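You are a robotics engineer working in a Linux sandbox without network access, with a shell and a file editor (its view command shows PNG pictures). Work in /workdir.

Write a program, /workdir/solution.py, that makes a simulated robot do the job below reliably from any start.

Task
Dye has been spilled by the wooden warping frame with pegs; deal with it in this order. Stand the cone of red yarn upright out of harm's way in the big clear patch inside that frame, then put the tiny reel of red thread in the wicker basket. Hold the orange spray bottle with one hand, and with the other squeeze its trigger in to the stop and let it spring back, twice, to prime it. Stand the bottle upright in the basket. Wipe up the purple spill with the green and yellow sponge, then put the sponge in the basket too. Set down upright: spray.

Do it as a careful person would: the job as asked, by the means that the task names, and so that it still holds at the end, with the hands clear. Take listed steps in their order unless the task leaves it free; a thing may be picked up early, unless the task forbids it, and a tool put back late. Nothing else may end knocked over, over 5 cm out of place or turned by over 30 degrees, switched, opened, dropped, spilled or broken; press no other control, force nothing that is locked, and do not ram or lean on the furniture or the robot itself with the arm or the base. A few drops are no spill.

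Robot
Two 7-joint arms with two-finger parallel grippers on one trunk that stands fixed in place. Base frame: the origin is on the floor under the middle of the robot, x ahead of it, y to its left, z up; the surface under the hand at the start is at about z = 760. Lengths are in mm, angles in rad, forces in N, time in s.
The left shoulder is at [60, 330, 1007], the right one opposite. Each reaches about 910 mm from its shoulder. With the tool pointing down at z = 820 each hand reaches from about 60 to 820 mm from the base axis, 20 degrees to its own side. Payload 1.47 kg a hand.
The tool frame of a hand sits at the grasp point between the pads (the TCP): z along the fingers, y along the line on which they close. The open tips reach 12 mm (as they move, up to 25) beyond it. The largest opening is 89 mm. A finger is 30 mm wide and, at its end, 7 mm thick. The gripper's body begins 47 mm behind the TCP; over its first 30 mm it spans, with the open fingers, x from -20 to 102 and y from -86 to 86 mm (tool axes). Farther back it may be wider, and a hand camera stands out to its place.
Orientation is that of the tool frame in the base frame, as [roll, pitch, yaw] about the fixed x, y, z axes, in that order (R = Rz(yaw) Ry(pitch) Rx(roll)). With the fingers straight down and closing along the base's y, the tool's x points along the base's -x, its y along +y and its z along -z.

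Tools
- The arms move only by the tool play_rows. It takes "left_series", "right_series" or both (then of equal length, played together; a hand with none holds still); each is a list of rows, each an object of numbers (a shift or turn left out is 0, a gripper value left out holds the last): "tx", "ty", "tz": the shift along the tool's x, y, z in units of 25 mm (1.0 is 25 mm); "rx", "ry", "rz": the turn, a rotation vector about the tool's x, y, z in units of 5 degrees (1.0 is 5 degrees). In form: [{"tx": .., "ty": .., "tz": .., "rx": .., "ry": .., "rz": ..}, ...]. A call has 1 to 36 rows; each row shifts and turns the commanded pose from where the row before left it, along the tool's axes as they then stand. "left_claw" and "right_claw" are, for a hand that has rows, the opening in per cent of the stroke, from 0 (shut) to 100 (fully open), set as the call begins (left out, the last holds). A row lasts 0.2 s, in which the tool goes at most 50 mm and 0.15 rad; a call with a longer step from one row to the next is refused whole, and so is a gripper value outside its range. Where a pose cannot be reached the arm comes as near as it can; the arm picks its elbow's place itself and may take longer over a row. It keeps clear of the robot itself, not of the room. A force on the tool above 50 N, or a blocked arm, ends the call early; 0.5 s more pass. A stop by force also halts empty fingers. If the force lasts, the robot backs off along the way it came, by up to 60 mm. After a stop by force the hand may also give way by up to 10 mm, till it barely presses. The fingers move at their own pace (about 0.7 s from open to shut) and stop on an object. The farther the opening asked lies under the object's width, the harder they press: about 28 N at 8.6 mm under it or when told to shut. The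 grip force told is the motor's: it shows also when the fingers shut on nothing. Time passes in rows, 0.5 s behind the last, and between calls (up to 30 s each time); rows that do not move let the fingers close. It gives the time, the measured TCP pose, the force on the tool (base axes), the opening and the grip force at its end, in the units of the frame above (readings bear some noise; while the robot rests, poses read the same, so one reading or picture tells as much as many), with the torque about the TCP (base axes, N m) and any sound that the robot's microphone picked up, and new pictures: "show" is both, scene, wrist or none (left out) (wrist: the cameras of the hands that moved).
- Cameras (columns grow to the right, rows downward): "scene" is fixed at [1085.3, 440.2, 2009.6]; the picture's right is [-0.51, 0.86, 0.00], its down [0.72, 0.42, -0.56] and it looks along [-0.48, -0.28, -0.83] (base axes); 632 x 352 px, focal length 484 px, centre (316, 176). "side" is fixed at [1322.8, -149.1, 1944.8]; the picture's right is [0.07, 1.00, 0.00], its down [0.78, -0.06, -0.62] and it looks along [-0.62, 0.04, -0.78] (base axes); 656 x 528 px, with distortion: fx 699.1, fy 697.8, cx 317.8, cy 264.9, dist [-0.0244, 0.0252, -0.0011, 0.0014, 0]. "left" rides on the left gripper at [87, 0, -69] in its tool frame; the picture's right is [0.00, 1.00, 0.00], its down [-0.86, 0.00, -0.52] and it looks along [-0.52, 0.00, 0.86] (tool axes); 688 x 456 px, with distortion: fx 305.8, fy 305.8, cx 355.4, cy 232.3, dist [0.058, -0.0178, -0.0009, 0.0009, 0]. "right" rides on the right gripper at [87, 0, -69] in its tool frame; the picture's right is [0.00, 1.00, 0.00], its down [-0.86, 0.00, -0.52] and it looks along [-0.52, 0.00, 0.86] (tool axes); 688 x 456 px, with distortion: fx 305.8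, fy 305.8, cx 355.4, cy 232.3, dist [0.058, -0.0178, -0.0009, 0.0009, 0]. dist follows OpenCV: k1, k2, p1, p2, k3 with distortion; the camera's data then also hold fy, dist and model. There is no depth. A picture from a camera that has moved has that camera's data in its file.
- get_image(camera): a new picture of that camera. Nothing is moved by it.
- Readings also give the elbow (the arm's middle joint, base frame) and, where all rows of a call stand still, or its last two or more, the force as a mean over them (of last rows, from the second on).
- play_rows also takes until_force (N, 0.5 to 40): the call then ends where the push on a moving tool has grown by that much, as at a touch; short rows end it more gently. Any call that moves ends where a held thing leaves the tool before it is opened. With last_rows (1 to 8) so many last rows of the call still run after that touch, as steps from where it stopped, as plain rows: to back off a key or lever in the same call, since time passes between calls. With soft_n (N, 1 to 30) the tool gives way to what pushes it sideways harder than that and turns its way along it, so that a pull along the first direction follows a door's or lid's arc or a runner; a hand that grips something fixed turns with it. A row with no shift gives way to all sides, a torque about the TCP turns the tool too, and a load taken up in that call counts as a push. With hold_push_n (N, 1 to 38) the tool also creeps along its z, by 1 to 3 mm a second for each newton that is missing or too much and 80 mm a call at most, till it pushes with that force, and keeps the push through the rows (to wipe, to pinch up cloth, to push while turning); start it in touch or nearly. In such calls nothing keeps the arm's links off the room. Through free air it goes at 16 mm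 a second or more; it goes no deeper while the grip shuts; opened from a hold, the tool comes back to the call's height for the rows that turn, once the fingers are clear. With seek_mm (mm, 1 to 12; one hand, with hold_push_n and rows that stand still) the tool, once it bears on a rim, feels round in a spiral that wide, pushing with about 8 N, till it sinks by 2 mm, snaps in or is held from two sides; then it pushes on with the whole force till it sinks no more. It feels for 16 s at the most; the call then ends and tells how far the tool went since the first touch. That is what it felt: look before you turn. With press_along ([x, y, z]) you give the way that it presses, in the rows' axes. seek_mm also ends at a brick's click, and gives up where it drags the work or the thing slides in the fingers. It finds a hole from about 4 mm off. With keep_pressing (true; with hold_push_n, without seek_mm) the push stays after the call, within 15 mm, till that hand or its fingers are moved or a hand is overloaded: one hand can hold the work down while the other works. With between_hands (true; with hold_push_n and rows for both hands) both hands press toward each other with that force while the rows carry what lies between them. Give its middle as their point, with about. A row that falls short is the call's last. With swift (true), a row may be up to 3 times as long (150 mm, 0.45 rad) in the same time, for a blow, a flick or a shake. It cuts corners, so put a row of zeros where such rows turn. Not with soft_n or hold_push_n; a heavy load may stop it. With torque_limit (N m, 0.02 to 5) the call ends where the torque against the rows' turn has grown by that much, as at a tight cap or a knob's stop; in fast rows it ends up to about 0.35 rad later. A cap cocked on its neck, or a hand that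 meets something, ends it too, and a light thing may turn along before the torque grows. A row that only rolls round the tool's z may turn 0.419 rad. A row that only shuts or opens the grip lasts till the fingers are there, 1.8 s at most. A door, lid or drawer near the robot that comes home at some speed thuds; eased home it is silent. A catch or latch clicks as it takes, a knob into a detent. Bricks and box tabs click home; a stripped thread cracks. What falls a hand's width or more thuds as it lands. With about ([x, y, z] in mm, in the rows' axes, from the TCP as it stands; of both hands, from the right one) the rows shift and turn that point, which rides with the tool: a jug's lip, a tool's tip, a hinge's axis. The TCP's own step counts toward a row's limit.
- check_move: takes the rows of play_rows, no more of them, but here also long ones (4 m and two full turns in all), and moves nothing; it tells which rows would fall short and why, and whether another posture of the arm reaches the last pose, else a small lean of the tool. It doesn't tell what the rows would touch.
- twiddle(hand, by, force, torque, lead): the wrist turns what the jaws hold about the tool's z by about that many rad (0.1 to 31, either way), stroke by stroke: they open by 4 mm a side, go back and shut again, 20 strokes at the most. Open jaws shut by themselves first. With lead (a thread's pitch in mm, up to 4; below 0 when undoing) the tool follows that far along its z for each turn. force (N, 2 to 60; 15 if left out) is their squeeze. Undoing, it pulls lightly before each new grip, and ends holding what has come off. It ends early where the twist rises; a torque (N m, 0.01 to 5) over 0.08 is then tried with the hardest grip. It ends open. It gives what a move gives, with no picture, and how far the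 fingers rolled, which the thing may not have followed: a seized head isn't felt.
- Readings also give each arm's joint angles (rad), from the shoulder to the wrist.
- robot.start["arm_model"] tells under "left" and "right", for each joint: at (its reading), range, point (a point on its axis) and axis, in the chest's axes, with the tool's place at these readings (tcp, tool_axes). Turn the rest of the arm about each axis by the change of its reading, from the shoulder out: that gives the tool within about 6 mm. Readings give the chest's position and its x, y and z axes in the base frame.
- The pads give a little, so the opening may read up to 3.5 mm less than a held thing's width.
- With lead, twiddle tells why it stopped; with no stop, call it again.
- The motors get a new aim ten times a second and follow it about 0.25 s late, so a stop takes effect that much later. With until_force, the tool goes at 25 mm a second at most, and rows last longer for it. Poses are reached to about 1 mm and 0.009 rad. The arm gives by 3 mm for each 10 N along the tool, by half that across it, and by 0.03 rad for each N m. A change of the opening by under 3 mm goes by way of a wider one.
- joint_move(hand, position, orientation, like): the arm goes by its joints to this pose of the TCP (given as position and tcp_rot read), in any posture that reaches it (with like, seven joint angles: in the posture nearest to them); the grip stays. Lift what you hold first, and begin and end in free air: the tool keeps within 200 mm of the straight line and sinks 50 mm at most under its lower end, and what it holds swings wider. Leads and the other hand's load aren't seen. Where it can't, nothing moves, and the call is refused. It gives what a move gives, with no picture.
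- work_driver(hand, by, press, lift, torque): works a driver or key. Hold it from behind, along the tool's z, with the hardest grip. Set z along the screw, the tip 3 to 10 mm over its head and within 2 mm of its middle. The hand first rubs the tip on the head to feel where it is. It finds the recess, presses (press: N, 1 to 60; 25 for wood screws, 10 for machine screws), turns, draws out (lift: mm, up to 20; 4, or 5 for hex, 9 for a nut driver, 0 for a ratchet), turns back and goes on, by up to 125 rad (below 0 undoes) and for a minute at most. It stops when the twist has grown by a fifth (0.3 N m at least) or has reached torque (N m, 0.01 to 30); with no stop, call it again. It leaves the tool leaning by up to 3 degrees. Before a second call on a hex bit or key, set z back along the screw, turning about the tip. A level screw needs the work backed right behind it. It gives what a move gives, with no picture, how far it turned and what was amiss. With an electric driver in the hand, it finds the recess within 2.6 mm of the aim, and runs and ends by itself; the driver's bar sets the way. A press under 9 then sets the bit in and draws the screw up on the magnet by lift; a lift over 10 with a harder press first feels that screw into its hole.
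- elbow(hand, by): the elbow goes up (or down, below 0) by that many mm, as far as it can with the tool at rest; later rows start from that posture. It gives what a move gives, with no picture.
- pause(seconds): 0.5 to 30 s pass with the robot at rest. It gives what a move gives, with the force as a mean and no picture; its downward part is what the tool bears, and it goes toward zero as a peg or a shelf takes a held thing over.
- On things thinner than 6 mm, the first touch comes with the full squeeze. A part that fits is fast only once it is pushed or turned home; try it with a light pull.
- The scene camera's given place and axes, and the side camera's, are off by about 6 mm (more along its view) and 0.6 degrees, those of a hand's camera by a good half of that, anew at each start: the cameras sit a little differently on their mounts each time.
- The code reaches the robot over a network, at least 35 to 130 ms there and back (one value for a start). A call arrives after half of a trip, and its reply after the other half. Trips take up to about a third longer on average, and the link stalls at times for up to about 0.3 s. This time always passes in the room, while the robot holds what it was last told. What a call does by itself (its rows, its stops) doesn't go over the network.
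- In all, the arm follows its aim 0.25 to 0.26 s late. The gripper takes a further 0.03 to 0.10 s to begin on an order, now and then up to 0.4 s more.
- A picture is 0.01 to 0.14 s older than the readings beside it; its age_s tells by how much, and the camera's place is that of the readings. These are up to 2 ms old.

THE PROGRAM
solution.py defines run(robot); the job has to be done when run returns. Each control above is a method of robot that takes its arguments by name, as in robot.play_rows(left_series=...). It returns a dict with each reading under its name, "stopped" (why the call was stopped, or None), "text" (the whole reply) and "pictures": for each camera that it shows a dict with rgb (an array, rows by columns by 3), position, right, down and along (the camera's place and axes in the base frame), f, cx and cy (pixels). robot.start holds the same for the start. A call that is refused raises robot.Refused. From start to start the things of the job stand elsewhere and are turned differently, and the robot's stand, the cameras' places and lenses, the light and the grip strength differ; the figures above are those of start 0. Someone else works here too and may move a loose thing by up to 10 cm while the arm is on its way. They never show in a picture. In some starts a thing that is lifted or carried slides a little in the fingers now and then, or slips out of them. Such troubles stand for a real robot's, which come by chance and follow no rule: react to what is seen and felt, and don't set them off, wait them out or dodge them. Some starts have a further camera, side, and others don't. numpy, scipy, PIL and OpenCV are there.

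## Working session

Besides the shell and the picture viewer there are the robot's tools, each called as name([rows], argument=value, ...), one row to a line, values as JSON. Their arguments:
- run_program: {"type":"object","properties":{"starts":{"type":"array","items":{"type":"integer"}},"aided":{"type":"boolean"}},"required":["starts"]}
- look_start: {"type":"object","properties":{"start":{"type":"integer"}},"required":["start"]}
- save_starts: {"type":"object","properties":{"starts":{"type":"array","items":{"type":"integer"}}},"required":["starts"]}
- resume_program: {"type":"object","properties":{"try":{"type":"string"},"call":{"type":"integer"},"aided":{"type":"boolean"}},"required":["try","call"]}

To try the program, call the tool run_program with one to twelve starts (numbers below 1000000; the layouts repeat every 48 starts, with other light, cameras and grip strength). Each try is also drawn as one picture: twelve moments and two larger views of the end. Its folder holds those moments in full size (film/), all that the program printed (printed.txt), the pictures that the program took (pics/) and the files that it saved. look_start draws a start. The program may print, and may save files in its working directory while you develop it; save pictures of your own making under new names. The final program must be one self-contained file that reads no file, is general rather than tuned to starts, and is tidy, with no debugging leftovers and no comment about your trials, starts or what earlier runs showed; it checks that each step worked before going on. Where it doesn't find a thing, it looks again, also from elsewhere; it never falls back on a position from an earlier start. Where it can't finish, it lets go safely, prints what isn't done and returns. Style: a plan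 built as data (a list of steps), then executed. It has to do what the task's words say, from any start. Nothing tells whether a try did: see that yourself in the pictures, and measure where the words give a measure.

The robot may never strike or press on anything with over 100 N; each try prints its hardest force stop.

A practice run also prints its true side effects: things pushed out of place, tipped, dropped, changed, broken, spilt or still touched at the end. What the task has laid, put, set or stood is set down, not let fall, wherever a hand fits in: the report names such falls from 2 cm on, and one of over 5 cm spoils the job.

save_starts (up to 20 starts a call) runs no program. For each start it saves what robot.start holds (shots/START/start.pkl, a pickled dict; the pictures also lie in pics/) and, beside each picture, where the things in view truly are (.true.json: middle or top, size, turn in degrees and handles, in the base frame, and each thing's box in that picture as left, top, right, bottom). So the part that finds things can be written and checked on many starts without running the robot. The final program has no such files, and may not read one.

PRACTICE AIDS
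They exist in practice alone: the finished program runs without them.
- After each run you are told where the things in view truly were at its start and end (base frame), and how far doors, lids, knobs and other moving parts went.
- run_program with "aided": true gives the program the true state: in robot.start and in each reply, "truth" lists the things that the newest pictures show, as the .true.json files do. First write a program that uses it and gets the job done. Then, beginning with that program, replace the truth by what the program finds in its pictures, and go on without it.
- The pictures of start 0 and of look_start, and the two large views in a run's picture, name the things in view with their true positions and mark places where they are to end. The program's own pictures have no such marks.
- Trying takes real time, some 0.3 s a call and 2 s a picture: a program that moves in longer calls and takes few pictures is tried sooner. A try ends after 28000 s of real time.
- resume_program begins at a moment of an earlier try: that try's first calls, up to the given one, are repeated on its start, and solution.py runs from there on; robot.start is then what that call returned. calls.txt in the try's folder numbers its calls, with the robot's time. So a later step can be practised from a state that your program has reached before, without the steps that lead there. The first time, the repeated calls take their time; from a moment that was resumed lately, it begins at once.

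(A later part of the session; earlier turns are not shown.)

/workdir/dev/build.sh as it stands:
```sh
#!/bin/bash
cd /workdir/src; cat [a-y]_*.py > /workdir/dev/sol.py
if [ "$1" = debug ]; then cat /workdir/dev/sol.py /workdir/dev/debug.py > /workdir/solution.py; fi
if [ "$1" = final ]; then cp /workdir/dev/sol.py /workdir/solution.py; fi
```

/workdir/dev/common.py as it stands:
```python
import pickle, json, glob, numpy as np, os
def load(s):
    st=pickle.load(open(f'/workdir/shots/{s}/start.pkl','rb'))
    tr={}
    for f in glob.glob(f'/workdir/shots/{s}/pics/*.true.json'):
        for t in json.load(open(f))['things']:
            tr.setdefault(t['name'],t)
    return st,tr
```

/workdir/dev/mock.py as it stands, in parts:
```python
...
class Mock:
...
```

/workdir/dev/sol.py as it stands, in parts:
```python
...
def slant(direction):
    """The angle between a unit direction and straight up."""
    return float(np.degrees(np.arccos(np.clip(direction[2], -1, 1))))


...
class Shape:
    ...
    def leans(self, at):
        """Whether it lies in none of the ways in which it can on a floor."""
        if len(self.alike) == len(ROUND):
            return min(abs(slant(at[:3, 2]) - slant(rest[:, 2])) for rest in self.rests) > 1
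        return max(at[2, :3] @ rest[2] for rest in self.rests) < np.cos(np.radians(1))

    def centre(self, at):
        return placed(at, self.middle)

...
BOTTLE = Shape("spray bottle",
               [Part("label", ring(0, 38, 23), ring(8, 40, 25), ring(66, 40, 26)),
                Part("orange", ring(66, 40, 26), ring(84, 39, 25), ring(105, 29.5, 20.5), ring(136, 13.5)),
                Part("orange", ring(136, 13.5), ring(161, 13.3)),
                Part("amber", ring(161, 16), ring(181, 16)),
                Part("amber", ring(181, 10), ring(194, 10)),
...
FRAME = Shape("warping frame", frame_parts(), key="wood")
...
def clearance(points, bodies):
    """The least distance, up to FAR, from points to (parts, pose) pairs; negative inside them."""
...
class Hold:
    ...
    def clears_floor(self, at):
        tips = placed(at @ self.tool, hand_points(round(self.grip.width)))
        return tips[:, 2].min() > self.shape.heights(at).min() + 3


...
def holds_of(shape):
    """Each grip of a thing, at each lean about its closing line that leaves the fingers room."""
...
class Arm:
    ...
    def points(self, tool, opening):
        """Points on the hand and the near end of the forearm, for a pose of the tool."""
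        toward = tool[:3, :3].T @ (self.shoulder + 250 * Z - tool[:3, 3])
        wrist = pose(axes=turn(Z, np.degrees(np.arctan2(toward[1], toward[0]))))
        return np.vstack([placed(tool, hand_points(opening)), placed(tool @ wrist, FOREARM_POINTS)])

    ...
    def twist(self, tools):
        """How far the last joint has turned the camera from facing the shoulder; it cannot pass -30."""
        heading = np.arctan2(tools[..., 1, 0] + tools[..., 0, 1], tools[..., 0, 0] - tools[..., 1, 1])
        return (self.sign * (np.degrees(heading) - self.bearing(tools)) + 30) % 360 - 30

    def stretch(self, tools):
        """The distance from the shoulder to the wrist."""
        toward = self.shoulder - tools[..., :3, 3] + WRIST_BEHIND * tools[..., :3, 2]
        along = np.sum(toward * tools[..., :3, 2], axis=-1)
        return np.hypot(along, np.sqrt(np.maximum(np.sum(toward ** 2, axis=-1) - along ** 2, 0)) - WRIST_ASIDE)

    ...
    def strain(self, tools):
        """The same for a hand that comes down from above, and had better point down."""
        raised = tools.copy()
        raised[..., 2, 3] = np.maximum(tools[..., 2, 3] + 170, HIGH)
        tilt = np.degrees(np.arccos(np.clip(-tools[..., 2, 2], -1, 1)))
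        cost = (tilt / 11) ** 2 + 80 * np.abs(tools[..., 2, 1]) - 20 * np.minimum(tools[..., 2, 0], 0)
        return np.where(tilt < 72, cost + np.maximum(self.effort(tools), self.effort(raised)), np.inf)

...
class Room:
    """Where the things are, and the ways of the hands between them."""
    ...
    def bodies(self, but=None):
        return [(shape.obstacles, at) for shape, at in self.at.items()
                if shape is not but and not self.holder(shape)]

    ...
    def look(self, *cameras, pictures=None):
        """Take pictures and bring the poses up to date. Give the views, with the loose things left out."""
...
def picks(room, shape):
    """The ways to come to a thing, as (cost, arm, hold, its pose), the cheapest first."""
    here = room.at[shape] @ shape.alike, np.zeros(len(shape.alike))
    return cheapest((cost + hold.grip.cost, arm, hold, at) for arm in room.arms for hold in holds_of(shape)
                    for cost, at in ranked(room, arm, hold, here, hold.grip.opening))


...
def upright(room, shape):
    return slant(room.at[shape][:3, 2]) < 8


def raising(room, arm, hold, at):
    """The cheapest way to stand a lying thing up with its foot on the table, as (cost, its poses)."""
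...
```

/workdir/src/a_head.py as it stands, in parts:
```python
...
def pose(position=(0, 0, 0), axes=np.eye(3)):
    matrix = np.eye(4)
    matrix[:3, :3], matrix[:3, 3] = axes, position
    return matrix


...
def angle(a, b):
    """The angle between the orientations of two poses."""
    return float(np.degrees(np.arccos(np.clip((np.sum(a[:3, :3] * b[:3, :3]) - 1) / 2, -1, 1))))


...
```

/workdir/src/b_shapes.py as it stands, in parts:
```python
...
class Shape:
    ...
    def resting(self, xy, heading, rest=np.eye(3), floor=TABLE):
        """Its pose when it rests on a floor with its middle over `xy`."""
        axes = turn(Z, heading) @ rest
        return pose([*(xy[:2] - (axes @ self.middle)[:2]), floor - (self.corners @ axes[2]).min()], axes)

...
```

```bash
cd /workdir; cat src/i_steps* src/j_plan*; cat dev/debug.py dev/mock.py dev/log.sh
```

```text
# ------------------------------------------------------------------------------------- the places

# The basket just takes all three things. Along the diagonal from the bottle's corner:
BOTTLE_OUT, SPONGE_OUT, REEL_ASIDE = 51.0, -23.0, 56.0


def in_patch(room, shape):
    """Goals in the clear patch of the frame."""
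    return goals_for(room, shape, [(shifted(pose(room.patch), -X * nearer), nearer * 2) for nearer in (0, 10, 20)])


def diagonals(room):
    """Frames on the basket's floor with x toward each corner, and what the sponge would cost with the bottle there."""
    arm = room.nearest(room.at[BASKET][:3, 3])
    for corner in range(45, 360, 90):
        frame = room.at[BASKET] @ pose(BASKET_FLOOR * Z, turn(Z, corner))
        bodies = room.bodies(but=BOTTLE) + [(BOTTLE.obstacles, frame @ pose(BOTTLE_OUT * X, turn(Z, 90)))]
        tool = frame @ tool_pose((SPONGE_OUT - 15, 0, 50), 180, 0)
        points = np.vstack([arm.points(tool, 66), placed(frame @ pose((SPONGE_OUT, 0, 12)), thing_points(SPONGE))])
        cost = min(150.0, arm.strain(tool) + crowding(arm.points(tool, 66), bodies))
        reel = [(REEL.obstacles, room.at[REEL])] if REEL in room.at and not room.holder(REEL) else []
        yield frame, cost + 200 * (clearance(points, reel) < 2)


def in_basket(room, shape):
    """Goals in the basket that leave room for what is still to come."""
    entries = []
    for frame, later in diagonals(room):
        if shape is REEL:
            entries += [(frame @ REEL.resting(np.array([along, side * (REEL_ASIDE - short)]), heading, rest, 0),
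                         later + 3 * short + along / 2 + 30 * (rest is not REEL.rests[0]))
                        for side, short, along, rest in product((1, -1), (0, 6, 12, 24), (0, 10), REEL.rests)
                        for heading in ([0] if REEL.spins(rest) else (0, 45, 90, 135))]
        elif shape is BOTTLE:
            entries += [(frame @ pose((BOTTLE_OUT - short, aside, 0), turn(Z, heading)), later + 6 * short)
                        for short, aside, heading in product((0, 3, 8, 16), (0, -5, 5), (90, -90))]
        else:
            entries += [(frame @ SPONGE.resting(np.array([SPONGE_OUT + along, aside]), heading, rest, lift),
                         lift * (1 if lift < 20 else 4))
                        for along, aside, heading, lift, rest in product(
                            (0, -3, 3, -7, 7), (0, -4, 4), (0, -10, 10), (0, 7, 14, 35), SPONGE.rests[:2])]
    return goals_for(room, shape, entries)


def stands_in_patch(room, shape):
    return upright(room, shape) and np.linalg.norm((room.at[shape][:3, 3] - room.patch)[:2]) < 45


def lies_in_basket(room, shape):
    return room.in_basket(shape.centre(room.at[shape]), margin=8)


def stands_in_basket(room, shape):
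    return upright(room, shape) and lies_in_basket(room, shape)


# -------------------------------------------------------------------------------------- the steps

STROKES = 2
TRIGGER_IN = 52.0    # the opening over neck and trigger with the trigger at its stop
TRIGGER_FREE = 78.0
WIPE_PUSH = 6.0


def get_bearings(room):
    """Find the things, the frame with its clear patch, and the spill."""
    views = room.look("scene", *SIDES, pictures=room.robot.start["pictures"]) + room.survey()
    for lookout in ((600, 100), (600, -200), (750, 0)):
        room.at[FRAME] = search_frame(views)
        close = [view for view in views if view.near]
        room.patch, free = clear_patch(room.at[FRAME], close)
        room.dye = spill_in(room, close)
        if quality(FRAME, room.at[FRAME], views) > 0.35 and free > 55:
            return
        views += room.look_at(np.array([*lookout, TABLE]))
    raise Trouble("the frame and its clear patch are not to be seen")


def spill_in(room, views):
    x, y = room.at[FRAME][:2, 3]
    return dye_in(views, (x - 330, x - 30), (y - 330, y + 330))


def put(room, shape, goals, is_there):
    room.find(BASKET)
    if not room.holder(shape):
        room.find(shape)
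    if room.holder(shape) or not is_there(room, shape):
        set_down(room, fetch(room, shape, placing(room, goals(room, shape))), goals)
        room.find(shape)
        if not is_there(room, shape):
            raise Trouble(f"the {shape.name} is not where it was put")


def at_trigger(at, arm, ahead=10.5):
    """The level pose, camera beneath, in which an arm's fingers lie round the bottle's neck and trigger."""
    side = np.sign(at[:3, 1] @ (arm.shoulder - at[:3, 3]))
    return at @ tool_pose((ahead, 0, 157), 90 * side, -90)


def priming_places(room, arm, hold):
    """Poses just over the table in which one arm holds the bottle for the other, as (cost, pose)."""
    other, bodies = room.other(arm), room.bodies(but=BOTTLE)
    places = []
    for x, y, lift, heading in product((360, 400, 440), (0, 50, 100), (LIFT, 60), (0, 180)):
        at = pose((x, other.sign * y, TABLE + lift), turn(Z, heading))
        tool = at_trigger(at, other)
        gap = min(clearance(other.points(tool @ pose(-back * Z), 89), bodies) for back in (0, 80))
        cost = (arm.strain(at @ hold.tool) + other.effort(tool) + crowding(placed(at, thing_points(BOTTLE)), bodies)
                + 5 * (30 - gap) + np.hypot(x - 400, y - 80) / 10 + lift / 3)
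        if gap > 12 and cost < np.inf:
            places.append((cost, at))
    return cheapest(places)


def prime(room, shape):
    room.find(BASKET)
    into_basket = placing(room, in_basket(room, shape))

    def need(arm, hold, bound=np.inf):
        if slant(-hold.tool[:3, 2]) > 35 or arm is not room.nearest(room.at[BASKET][:3, 3]):
            return np.inf
        return next((cost + into_basket(arm, hold, bound) for cost, _ in priming_places(room, arm, hold)), np.inf)

    arm = fetch(room, shape, need)
    other = room.other(arm)
    room.park(other)
    room.travel(arm, priming_places(room, arm, arm.hold)[0][1] @ arm.hold.tool)
    other.fingers(89)
    ready = at_trigger(arm.load_at(), other, 14) @ pose(-90 * Z)
    other.move(shifted(ready, Z * (other.aim[2, 3] - ready[2, 3])), ready)
    try:
        while room.strokes < STROKES:
            views = [room.view(other.side)]
            at = fit(shape, arm.load_at(), views, shifts=(X, Z), turns=(), step=4)[0]
            if quality(shape, at, views) < 0.5:
                raise Trouble("the bottle is not where the hand should hold it")
            if distance(other.aim, at_trigger(at, other)) > 20:
                other.move(at_trigger(at, other, 14) @ pose(-60 * Z), stride=15)
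                other.feel(at_trigger(at, other, 14))
            other.move(at_trigger(at, other), stride=3)
            arm.check_grip()
            other.fingers(0)
            pressed = other.width
            arm.check_grip()
            other.fingers(TRIGGER_FREE)
            room.robot.pause(seconds=1.0)
            if abs(pressed - TRIGGER_IN) > 4:
                raise Trouble("the trigger did not go to its stop")
            room.strokes += 1
    finally:
        other.fingers(89)
        other.move(ready, stride=12)
        other.move(shifted(ready, 200 * Z))
        room.park(other)


def lanes(dye, heading, rest):
    """The sponge's poses at the ends of overlapping lanes that run across its length over the dye."""
    axes = turn(Z, heading)
    low, high = (dye @ axes).min(0), (dye @ axes).max(0)
    spread = max(high[0] - low[0] - 45, 10)
    middles = (low[0] + high[0]) / 2 + np.linspace(-spread, spread, int(spread / 32) + 2) / 2
    return np.array([SPONGE.resting(axes @ (x, y, 0), heading, rest) for index, x in enumerate(middles)
                     for y in (low[1] - 18, high[1] + 18)[::(-1) ** index]])


def best_lanes(room, arm, hold):
    """The cheapest lanes over the dye for a hold, as (cost, the tool's poses)."""
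    rest, bodies = SPONGE.rests[int(hold.tool[2, 2] > 0)], room.bodies(but=SPONGE)
    options = []
    for heading in range(0, 360, 30):
        ends = lanes(room.dye, heading, rest)
        cost = arm.strain(ends @ hold.tool).max() + len(ends)
        if cost < np.inf:
            cost += crowding(np.vstack([np.vstack([arm.points(at @ hold.tool, 41), placed(at, SPONGE.corners)])
                                        for at in ends[[0, 1, -2, -1]]]), bodies)
        options.append((cost, ends @ hold.tool))
    return min(options, key=lambda option: option[0])


def look_for_dye(room, middle, arm=None):
    views = room.look_at(middle, arm, height=290 if arm else 400)
    room.dye = spill_in(room, views + room.look(room.other(arm or room.nearest(middle)).side))


def wipe(room, shape):
    if not room.holder(shape):
        look_for_dye(room, room.dye.mean(0) if len(room.dye) else placed(room.at[FRAME], -170 * X))
    if not len(room.dye):
        raise Trouble("the spill is not to be seen")
    room.find(BASKET)
    into_basket = placing(room, in_basket(room, shape))
    middle = room.dye.mean(0)

    def need(arm, hold, bound=np.inf):
        cost = best_lanes(room, arm, hold)[0]
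        return cost + min(into_basket(arm, hold, RELAY_COST), RELAY_COST) if cost < bound else np.inf

    for _ in range(4):
        arm = fetch(room, shape, need)
        room.park(room.other(arm))
        first, *ends = best_lanes(room, arm, arm.hold)[1]
        room.travel(arm, shifted(first, 30 * Z))
        if not arm.move(shifted(first, -20 * Z), stride=3, until_force=3.0):
            raise Trouble("the sponge did not touch the table")
        ends = [shifted(end, Z * (arm.aim[2, 3] - end[2, 3])) for end in [*ends, *ends[-2::-1], first]]
        for end in ends:
            arm.move(shifted(end, Z * (arm.aim[2, 3] - end[2, 3])), stride=10, hold_push_n=WIPE_PUSH,
                     press_along=[float(value) for value in -arm.aim[2, :3]])
        arm.move(shifted(arm.aim, 40 * Z), stride=10)
        look_for_dye(room, middle, arm)
        if len(room.dye) * CELL ** 2 < 20:
            return
    raise Trouble("dye is left on the table")


# --------------------------------------------------------------------------------------- the plan

ATTEMPTS = 7

PLAN = [
    ("find the things, the frame and the spill", get_bearings),
    ("stand the cone of red yarn in the frame's clear patch", put, CONE, in_patch, stands_in_patch),
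    ("put the reel of red thread in the basket", put, REEL, in_basket, lies_in_basket),
    ("prime the spray bottle", prime, BOTTLE),
    ("stand the spray bottle in the basket", put, BOTTLE, in_basket, stands_in_basket),
    ("wipe up the spill", wipe, SPONGE),
    ("put the sponge in the basket", put, SPONGE, in_basket, lies_in_basket),
]


def recover(room):
    """Free the empty hands and look at everything anew."""
    for arm in room.arms:
        if not arm.hold:
            arm.fingers(max(arm.width, 55))
            back_off(arm, Z)
    room.survey()


def carry_out(room, text, action, *details):
    for attempt in range(ATTEMPTS):
        try:
            if attempt:
                recover(room)
            action(room, *details)
            return True
        except (Trouble, room.robot.Refused) as trouble:
            print(f"{text}: {trouble}")
    return False


def run(robot):
    room = Room(robot)
    for index, step in enumerate(PLAN):
        if not carry_out(room, *step):
            print("Not done:", "; ".join(text for text, *_ in PLAN[index:]))
            break
    else:
        print("The job is done.")
    for arm in room.arms:
        room.park(arm)


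# ======================================================================== DEV ONLY
import time as _time, traceback as _tb, sys as _sys
_plain_run = run
_MAX = 330
_S = {"truth": {}, "n": 0, "clock": 0, "pics": 0, "looks": []}
def _true_poses(tr):
    out={}
    def c(n): return np.array(tr[n]['centre'],float)
    def up(shape,n,add=0):
        if n in tr and tr[n].get('tilt',0)<3:
            ax=turn(Z,tr[n]['yaw']+add); out[shape]=pose(c(n)-ax@shape.middle,ax)
    up(CONE,'small yarn cone'); up(REEL,'thread spool'); up(BASKET,'wicker basket'); up(BOTTLE,'stain remover spray',180)
    if 'sponge' in tr and 'corners' in tr['sponge']:
        k=np.array(tr['sponge']['corners'])[:,:2]; e=[k[1]-k[0],k[2]-k[1]]; e=max(e,key=np.linalg.norm)
        ax=turn(Z,np.degrees(np.arctan2(e[1],e[0]))); out[SPONGE]=pose(c('sponge')-ax@SPONGE.middle,ax)
    return out
_NAMES={CONE:'small yarn cone',REEL:'thread spool',BASKET:'wicker basket',BOTTLE:'stain remover spray',SPONGE:'sponge'}
def _r(v,n=0): return np.round(np.asarray(v,float),n).tolist() if n else np.round(np.asarray(v,float)).astype(int).tolist()
class _Log:
    def __init__(s, robot):
        s._r=robot; s.start=robot.start; s.Refused=robot.Refused
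        _S['truth']={t['name']:t for t in robot.start.get('truth') or []}
    def __getattr__(s, name):
        f=getattr(s._r,name)
        def call(**k):
            who=' <'.join(fr.name for fr in _tb.extract_stack()[-2:-6:-1] if fr.name not in ('play','<genexpr>','<listcomp>','w'))
            try: r=f(**k)
            except s.Refused as e:
                print('   REFUSED',name,e); raise
            _S['n']+=1
            if _S['n']>_MAX: raise RuntimeError('too many calls')
            if r.get('truth'): _S['truth'].update({t['name']:t for t in r['truth']}); _S['fresh']=list(_S.get('fresh',[]))+[t['name'] for t in r['truth']]
            _S['pics']+=name=='get_image'
            if name=='play_rows':
                for h in SIDES:
                    if h+'_series' in k:
                        ax=Rotation.from_euler('xyz',r[h+'_tcp_rot']).as_matrix()
                        o={a:(b if not isinstance(b,float) else round(b,1)) for a,b in k.items() if 'series' not in a and a!='press_along'}
                        print(f"  #{_S['n']} t={r.get('clock',0):.0f} {h[0]} {len(k[h+'_series'])}r {o or ''} at {_r(r[h+'_position'])} tilt {slant(-ax[:,2]):.0f} w {r[h+'_gripper_width']:.1f} g {r[h+'_grasp_force']:.0f} F {_r(r[h+'_contact_force'],1)} el {_r(r[h+'_elbow'])} [{who}]", ('STOP '+str(r['stopped'])[:110].replace('the force on the tool changed by as much as was asked; the commanded pose now lies on the row','touch')) if r['stopped'] else '', ' '.join(l for l in r['text'].split('\n') if 'sound' in l or 'heard' in l or 'microph' in l))
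            elif name=='check_move':
                if 'every row is in reach' not in r['text']: print(f"  #{_S['n']} check_move",r['text'][:400])
            elif name=='get_image': print(f"  #{_S['n']} image {k['camera']} [{who}]")
            return r
        return call
_look=Room.look
def _dlook(room,*cams,**k):
    before={s:a for s,a in room.at.items()}; holds=[a.hold for a in room.arms]
    rec=dict(cams=cams,start=bool(k),first=_S['pics'],before={s.name:a for s,a in before.items()},arms=[(a.at,a.width,a.elbow,a.hold and (a.hold.shape.name,a.hold.shape.grips.index(a.hold.grip),a.hold.tool)) for a in room.arms])
    t=_time.process_time(); v=_look(room,*cams,**k)
    rec['truth']=dict(_S['truth']); rec['fresh']=set(_S.pop('fresh',())); rec['n']=_S['n']; _S['looks'].append(rec)
    T=_true_poses(_S['truth']); out=[]
    for s in LOOSE:
        arm=room.holder(s)
        if arm or s in room.seen:
            at=arm.load_at() if arm else room.at[s]; c=s.centre(at)
            txt=f"{s.name.split()[0 if s is not BOTTLE and s is not BASKET else 1]}{'*' if arm else ''}{_r(c)}"
            if slant(at[:3,2])>3: txt+=f" sl{slant(at[:3,2]):.0f}"
            tt=_S['truth'].get(_NAMES[s])
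            if tt and 'centre' in tt:
                txt+=f" e{_r(c-np.array(tt['centre']))}"
                if tt.get('tilt',0)>2: txt+=f" Tsl{tt['tilt']:.0f}"
            if s in T and len(s.alike)<5 and slant(at[:3,2])<3:
                d=np.degrees(np.arctan2(at[1,0],at[0,0])-np.arctan2(T[s][1,0],T[s][0,0])); txt+=f" a{(d+s.period/2)%s.period-s.period/2:.0f}"
            out.append(txt)
    print(f"     look {cams} {_time.process_time()-t:.1f}s:", '; '.join(out), 'HOLD CHANGED' if holds!=[a.hold for a in room.arms] else '', _S.pop('gain',''))
    return v
Room.look=_dlook
_ch=Room.check_hold
def _dch(room,arm,views):
    if views:
        shape,at=arm.hold.shape,arm.load_at(); x,y,z=arm.at[:3,:3].T
        now,score=fit(shape,at,views,shifts=(x,z),turns=(y,),pivot=arm.at[:3,3],step=4)
        _S['gain']=f"(refit {views[0].score(shape,at):.0f}->{score:.0f} q{quality(shape,at,views):.2f}->{quality(shape,now,views):.2f} d{_r(shape.centre(now)-shape.centre(at))} a{angle(now,at):.0f})"
    _ch(room,arm,views)
Room.check_hold=_dch
_carry=carry_out
def carry_out(room,text,*a):
    print('==',text); t=_time.process_time(); r=_carry(room,text,*a)
    print('   done' if r else '   FAILED', f'cpu {_time.process_time()-t:.0f}s', 'dye',len(room.dye)*4, 'patch',room.patch is not None and _r(room.patch))
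    return r
def run(robot):
    try: _plain_run(_Log(robot))
    except Exception as e: print('CRASH',repr(e),' <'.join(f'{fr.name}:{fr.lineno}' for fr in _tb.extract_tb(e.__traceback__)[::-1]))
    import pickle; pickle.dump(_S['looks'],open('looks.pkl','wb'))
    print('.\n'*400)
import sol, sys, time, warnings; warnings.simplefilter("ignore")
from sol import *
from ov import true_poses
from common import load
class Mock:
    class Refused(Exception): pass
    def __init__(s,n):
        st,tr=load(n); s.start=st; s.T=true_poses(tr); s.log=[]
        if BOTTLE not in s.T: s.T[BOTTLE]=BOTTLE.resting(np.array([259.,-203]),float(sys.argv[3]) if len(sys.argv)>3 else -50,BOTTLE.rests[1])
        s.at={h:pose(st[h+'_position'],Rotation.from_euler('xyz',st[h+'_tcp_rot']).as_matrix()) for h in SIDES}
        s.w={h:89. for h in SIDES}; s.held={h:None for h in SIDES}; s.calls=0; s.rowsn=0; s.pics=0; s.mingap=99
        F=s.T[FRAME]; g=level_grid((-185,-115),(-110,-10),0).reshape(-1,3); s.dye=placed(F,g)
    def reply(s,stopped=None):
        r={'stopped':stopped}
        for h in SIDES:
            r[h+'_position']=s.at[h][:3,3]; r[h+'_tcp_rot']=Rotation.from_matrix(s.at[h][:3,:3]).as_euler('xyz'); r[h+'_gripper_width']=s.w[h]
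            r[h+'_grasp_force']=20 if s.held[h] else 0; r[h+'_elbow']=[100,SIDES[h]*330,1300]; r[h+'_contact_force']=[0,0,0]; r[h+'_mean force']=[0,0,0]
        return r
    def check_move(s,**k): s.calls+=1; return {'text':'every row is in reach'}
    def pause(s,**k): return s.reply()
    def play_rows(s,until_force=None,hold_push_n=None,**k):
        s.calls+=1
        h='left' if 'left_series' in k else 'right'
        assert len(k[h+'_series'])<=36
        if h+'_claw' in k:
            w=k[h+'_claw']*.89
            if s.held[h] and w>s.w[h]+3: s.log.append(f'{h[0]} puts {s.held[h][0].name[:4]}'); s.held[h]=None
            if not s.held[h]:
                s.w[h]=w
                o='left' if h=='right' else 'right'
                if w<39:
                    if s.held[o]: s.w[h]=52
                    else:
                        for shape in (CONE,REEL,BOTTLE,SPONGE):
                            for hold in holds_of(shape):
                                for a in s.T[shape]@shape.alike@hold.tool:
                                    if distance(a,s.at[h])<2 and angle(a,s.at[h])<2 and not s.held[h]:
                                        s.held[h]=(shape,inverse(s.at[h])@s.T[shape]); s.w[h]=hold.grip.width
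                                        s.log.append(f'{h[0]} takes {shape.name[:4]}({slant(-s.at[h][:3,2]):.0f},{hold.grip.point[0]},{hold.grip.back})')
        for r in k[h+'_series']:
            s.rowsn+=1
            t=np.array([r.get(a,0) for a in('tx','ty','tz')])*25; rv=np.radians([r.get(a,0)*5 for a in('rx','ry','rz')])
            assert np.linalg.norm(t)<=50 and np.linalg.norm(rv)<=.15,(t,rv)
            s.at[h]=s.at[h]@pose(t,Rotation.from_rotvec(rv).as_matrix())
            arm=s.room.arms[h=='right']; tw=arm.twist(s.at[h]); 
            if not -12<tw<315 or arm.stretch(s.at[h])>645: s.log.append(f'!!{h} twist {tw:.0f} stretch {arm.stretch(s.at[h]):.0f} at {s.at[h][:3,3].round()}')
            if s.held[h]:
                shape,rel=s.held[h]; s.T[shape]=s.at[h]@rel
                under=s.room.floor_at(shape.centre(s.T[shape]))-shape.heights(s.T[shape]).min()
                if until_force and under>0:
                    s.at[h]=shifted(s.at[h],under*Z); s.T[shape]=s.at[h]@rel
                    return s.reply('stopped: as was asked')
                if hold_push_n: s.dye=s.dye[:0]
        return s.reply()
def look(room,*cams,pictures=None):
    m=room.robot; m.room=room; m.pics+=len(cams); room.seen=set()
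    for shape in LOOSE:
        if not room.holder(shape): room.at[shape]=m.T[shape]; room.seen.add(shape)
    return []
Room.look=look; Room.view=lambda *a:None
def go(n):
    m=Mock(n)
    sol.search_frame=lambda v:m.T[FRAME]; sol.settle=lambda sh,at,*a,**k:(at,1); sol.fit=sol.settle; sol.quality=lambda *a:1
    sol.clear_patch=lambda f,v:(placed(f,np.array([124,92,0.])),100); sol.spill_in=lambda r,v:m.dye
    t=time.time(); run(m)
    B=inverse(m.T[BASKET])
    print(n,f'{time.time()-t:.0f}s calls',m.calls,'rows',m.rowsn,'pics',m.pics,', '.join(x for x in m.log[:40] if 'puts' not in x),[(B@m.T[x])[:3,3].round().tolist() for x in (REEL,BOTTLE,SPONGE)],flush=True)
if __name__=='__main__':
    for n in range(int(sys.argv[1]),int(sys.argv[2])): go(n)
#!/bin/bash
# log.sh run from to
grep -v " image " /workdir/runs/$1/printed.txt | sed -e 's/ el \[[^]]*\]//' -e "s/'until_force'/uf/" | awk -v a=${2:-0} -v b=${3:-9999} '{ if (match($0,/^  #[0-9]+/)) n=substr($0,4,RLENGTH-3)+0; if (n>=a && n<=b) print }' | cut -c1-${4:-270}
```

```bash
cd /workdir/dev; cat common.py ov.py; cat > q1.py <<'E'
from common import load
for n in range(48):
    st,tr=load(n)
    out=[]
    for k,t in tr.items():
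        if t.get('tilt',0)>3: out.append((k,t.get('tilt'),t.get('centre'),t.get('yaw')))
    if out: print(n,out)
E
python3 q1.py
```

```text
import pickle, json, glob, numpy as np, os
def load(s):
    st=pickle.load(open(f'/workdir/shots/{s}/start.pkl','rb'))
    tr={}
    for f in glob.glob(f'/workdir/shots/{s}/pics/*.true.json'):
        for t in json.load(open(f))['things']:
            tr.setdefault(t['name'],t)
    return st,tr
from common import *
from sol import *
def overlay(view,rgb,items,scale=1):
    im=rgb[:,:,::-1].copy()
    im=cv2.resize(im,None,fx=scale,fy=scale,interpolation=cv2.INTER_CUBIC)
    for shape,at in items:
        for part,o in view.outlines(shape.parts if hasattr(shape,'parts') else shape,at):
            cv2.polylines(im,[(((o+.5)*scale-.5)*16).astype(np.int32)],True,(255,255,0),1,cv2.LINE_AA,4)
    return im
def straight(p):
    if p.get('dist') is None: return p['rgb']
    K=np.array([[p['f'],0,p['cx']],[0,p.get('fy',p['f']),p['cy']],[0,0,1]])
    return cv2.undistort(np.ascontiguousarray(p['rgb']),K,np.array(p['dist'],float))
def true_poses(tr):
    out={}
    def c(n): return np.array(tr[n]['centre'],float)
    def up(shape,n,add=0):
        if n in tr and tr[n]['tilt']<3:
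            ax=turn(Z,tr[n]['yaw']+add); out[shape]=pose(c(n)-ax@shape.middle,ax)
    up(CONE,'small yarn cone'); up(REEL,'thread spool'); up(BASKET,'wicker basket'); up(BOTTLE,'stain remover spray',180)
    if 'stain remover spray' in tr and 'stain remover spray trigger' in tr and tr['stain remover spray']['tilt']>=3:
        t=tr['stain remover spray']; g=tr['stain remover spray trigger']
        ya=unit(-np.array(g['axis'])); cc=np.array(t['centre']); pv=np.array(g['pivot'])-cc
        pv-=ya*(pv@ya); e1=unit(pv); e2=np.cross(ya,e1); best=None
        for s in (1,-1):
            a=np.arctan2(27,90.5)*s; za=e1*np.cos(a)+e2*np.sin(a); xa=unit(pv-90.5*za)
            err=np.linalg.norm(np.array(g['handles'][0])-cc-38*xa-63*za)
            if best is None or err<best[0]: best=(err,xa,za)
        _,xa,za=best; xa=unit(xa-za*(xa@za)); out[BOTTLE]=pose(cc-9.5*xa-112.5*za,np.c_[xa,np.cross(za,xa),za])
    if 'sponge' in tr:
        k=np.array(tr['sponge']['corners'])[:,:2]; e=[k[1]-k[0],k[2]-k[1]]; e=max(e,key=np.linalg.norm)
        ax=turn(Z,np.degrees(np.arctan2(e[1],e[0]))); out[SPONGE]=pose(c('sponge')-ax@SPONGE.middle,ax)
    if 'space inside the warping board' in tr: out[FRAME]=pose(np.array(tr['space inside the warping board']['top'])-[124,120,0])
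    return out
5 [('stain remover spray', 95, [259.0, -203.0, 782.0], -38.0)]
```

```bash
cd /workdir/dev; ./build.sh; cat > q2.py <<'E'
import mock, sol, sys
from sol import *
m=mock.Mock(5); room=Room(m); room.look(); room.at[FRAME]=m.T[FRAME]
at=room.at[BOTTLE]; print(at.round(2), BOTTLE.leans(at), upright(room,BOTTLE))
for s,a in room.at.items(): print(s.name, s.centre(a).round())
for cost,arm,hold,a in picks(room,BOTTLE)[:20]:
    t=a@hold.tool
    r=raising(room,arm,hold,a)
    print(round(cost),arm.side,hold.grip.point,hold.grip.across,'tilt',round(slant(-t[:3,2])),'tw',round(float(arm.twist(t))),r[0])
print(len(holds_of(BOTTLE)))
for hold in holds_of(BOTTLE):
    t=at@hold.tool
    if slant(-t[:3,2])<60: print(hold.grip.point,hold.grip.across,round(slant(-t[:3,2])),[ (round(float(arm.strain(t))) if arm.strain(t)<1e9 else None, round(float(arm.twist(t))), round(float(arm.stretch(t)))) for arm in room.arms],hold.clears_floor(at), clearance(room.arms[0].points(t,45),room.bodies(but=BOTTLE)))
E
python3 q2.py
```

```text
[[-8.0000e-01  8.0000e-02 -6.0000e-01  3.3392e+02]
 [ 6.0000e-01  5.0000e-02 -8.0000e-01 -1.1916e+02]
 [-3.0000e-02 -1.0000e+00 -9.0000e-02  7.9219e+02]
 [ 0.0000e+00  0.0000e+00  0.0000e+00  1.0000e+00]] True False
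cone of red yarn [464.  99. 847.]
spray bottle [ 259. -203.  782.]
wicker basket [350. 308. 805.]
sponge [288.  58. 776.]
reel of red thread [ 446. -178.  781.]
warping frame [798.   0. 841.]
34 left (0, 0, 150) (1, 0, 0) tilt 5 tw 124 13.816113403856654
36 left (0, 0, 150) (1, 0, 0) tilt 15 tw 119 14.721639923281518
39 left (0, 0, 150) (1, 0, 0) tilt 25 tw 115 13.971497769850936
43 left (0, 0, 150) (1, 0, 0) tilt 5 tw 127 13.995160443539174
44 left (0, 0, 150) (1, 0, 0) tilt 35 tw 111 23.911042594283128
54 right (0, 0, 150) (-1, 0, 0) tilt 5 tw 153 29.8883458711929
55 right (0, 0, 150) (-1, 0, 0) tilt 5 tw 158 29.643230869095756
55 right (0, 0, 150) (-1, 0, 0) tilt 15 tw 144 26.891435278647734
57 left (0, 0, 150) (1, 0, 0) tilt 15 tw 131 9.157679276467093
59 left (0, 0, 150) (-1, 0, 0) tilt 5 tw 304 inf
59 right (0, 0, 150) (-1, 0, 0) tilt 25 tw 130 24.119036330329166
60 right (0, 0, 150) (-1, 0, 0) tilt 15 tw 162 31.400546235958192
62 left (0, 0, 150) (-1, 0, 0) tilt 15 tw 299 inf
64 right (0, 0, 150) (-1, 0, 0) tilt 35 tw 110 24.549171389201582
89 right (0, 0, 150) (1, 0, 0) tilt 45 tw 267 39.45585547900875
92 right (0, 0, 150) (1, 0, 0) tilt 35 tw 290 46.48016915947472
68
(0, 0, 150) (1, 0, 0) 45 [(None, 138, 652), (59, 267, 33)] True 30.0
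(0, 0, 150) (1, 0, 0) 35 [(None, 136, 621), (62, 290, 32)] True 30.0
(0, 0, 150) (1, 0, 0) 25 [(None, 134, 590), (None, 310, 40)] True 30.0
(0, 0, 150) (1, 0, 0) 15 [(27, 131, 559), (None, 324, 69)] True 30.0
(0, 0, 150) (1, 0, 0) 5 [(13, 127, 530), (None, -27, 109)] True 30.0
(0, 0, 150) (1, 0, 0) 5 [(4, 124, 503), (None, -22, 152)] True 30.0
(0, 0, 150) (1, 0, 0) 15 [(6, 119, 479), (None, -18, 197)] True 30.0
(0, 0, 150) (1, 0, 0) 25 [(9, 115, 460), (None, -15, 241)] True 30.0
(0, 0, 150) (1, 0, 0) 35 [(14, 111, 446), (None, -14, 284)] True 30.0
(0, 0, 150) (-1, 0, 0) 15 [(32, 299, 479), (30, 162, 197)] True 30.0
(0, 0, 150) (-1, 0, 0) 5 [(29, 304, 503), (25, 158, 152)] True 30.0
(0, 0, 150) (-1, 0, 0) 5 [(None, 307, 530), (24, 153, 109)] True 30.0
(0, 0, 150) (-1, 0, 0) 15 [(None, 311, 559), (25, 144, 69)] True 30.0
(0, 0, 150) (-1, 0, 0) 25 [(None, 314, 590), (29, 130, 40)] True 30.0
(0, 0, 150) (-1, 0, 0) 35 [(None, 316, 621), (34, 110, 32)] True 30.0
```

```bash
cd /workdir/dev; python3 - <<'E'
from common import load
for n in (5,53):
    st,tr=load(n); print(tr['stain remover spray'])
E
python3 - <<'E'
s=open('/workdir/dev/mock.py').read()
s=s.replace("        s.at={h:pose(st","""        if BOTTLE.leans(s.T[BOTTLE]):
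            b=s.T[BOTTLE]; s.T[BOTTLE]=min((BOTTLE.resting(BOTTLE.centre(b),h,r) for h in range(360) for r in BOTTLE.rests),key=lambda a:angle(a,b))
        s.at={h:pose(st""")
open('/workdir/dev/mock.py','w').write(s)
E
python3 mock.py 5 6; python3 mock.py 53 54
```

```text
{'name': 'stain remover spray', 'centre': [259.0, -203.0, 782.0], 'size': [99.0, 52.0, 225.0], 'yaw': -38.0, 'tilt': 95, 'foot_top_z': [744.0, 820.0], 'box': [102, 307, 238, 363]}
{'name': 'stain remover spray', 'centre': [259.0, -203.0, 782.0], 'size': [99.0, 52.0, 225.0], 'yaw': -38.0, 'tilt': 95, 'foot_top_z': [744.0, 820.0], 'box': [407, 268, 572, 323]}
The job is done.
5 10s calls 111 rows 964 pics 34 l takes cone(20,0,5), l takes reel(20,0,26), l takes spra(15,0,17), l takes spra(10,0,7), l takes spon(0,0,25) [[-40.0, 40.0, 8.0], [36.0, 36.0, 8.0], [-21.0, -21.0, 15.0]]
The job is done.
53 11s calls 111 rows 964 pics 34 l takes cone(20,0,5), l takes reel(20,0,26), l takes spra(15,0,17), l takes spra(10,0,7), l takes spon(0,0,25) [[-40.0, 40.0, 8.0], [36.0, 36.0, 8.0], [-21.0, -21.0, 15.0]]
```

```bash
cd /workdir/dev; ./build.sh debug
```

```text
(no output)
```

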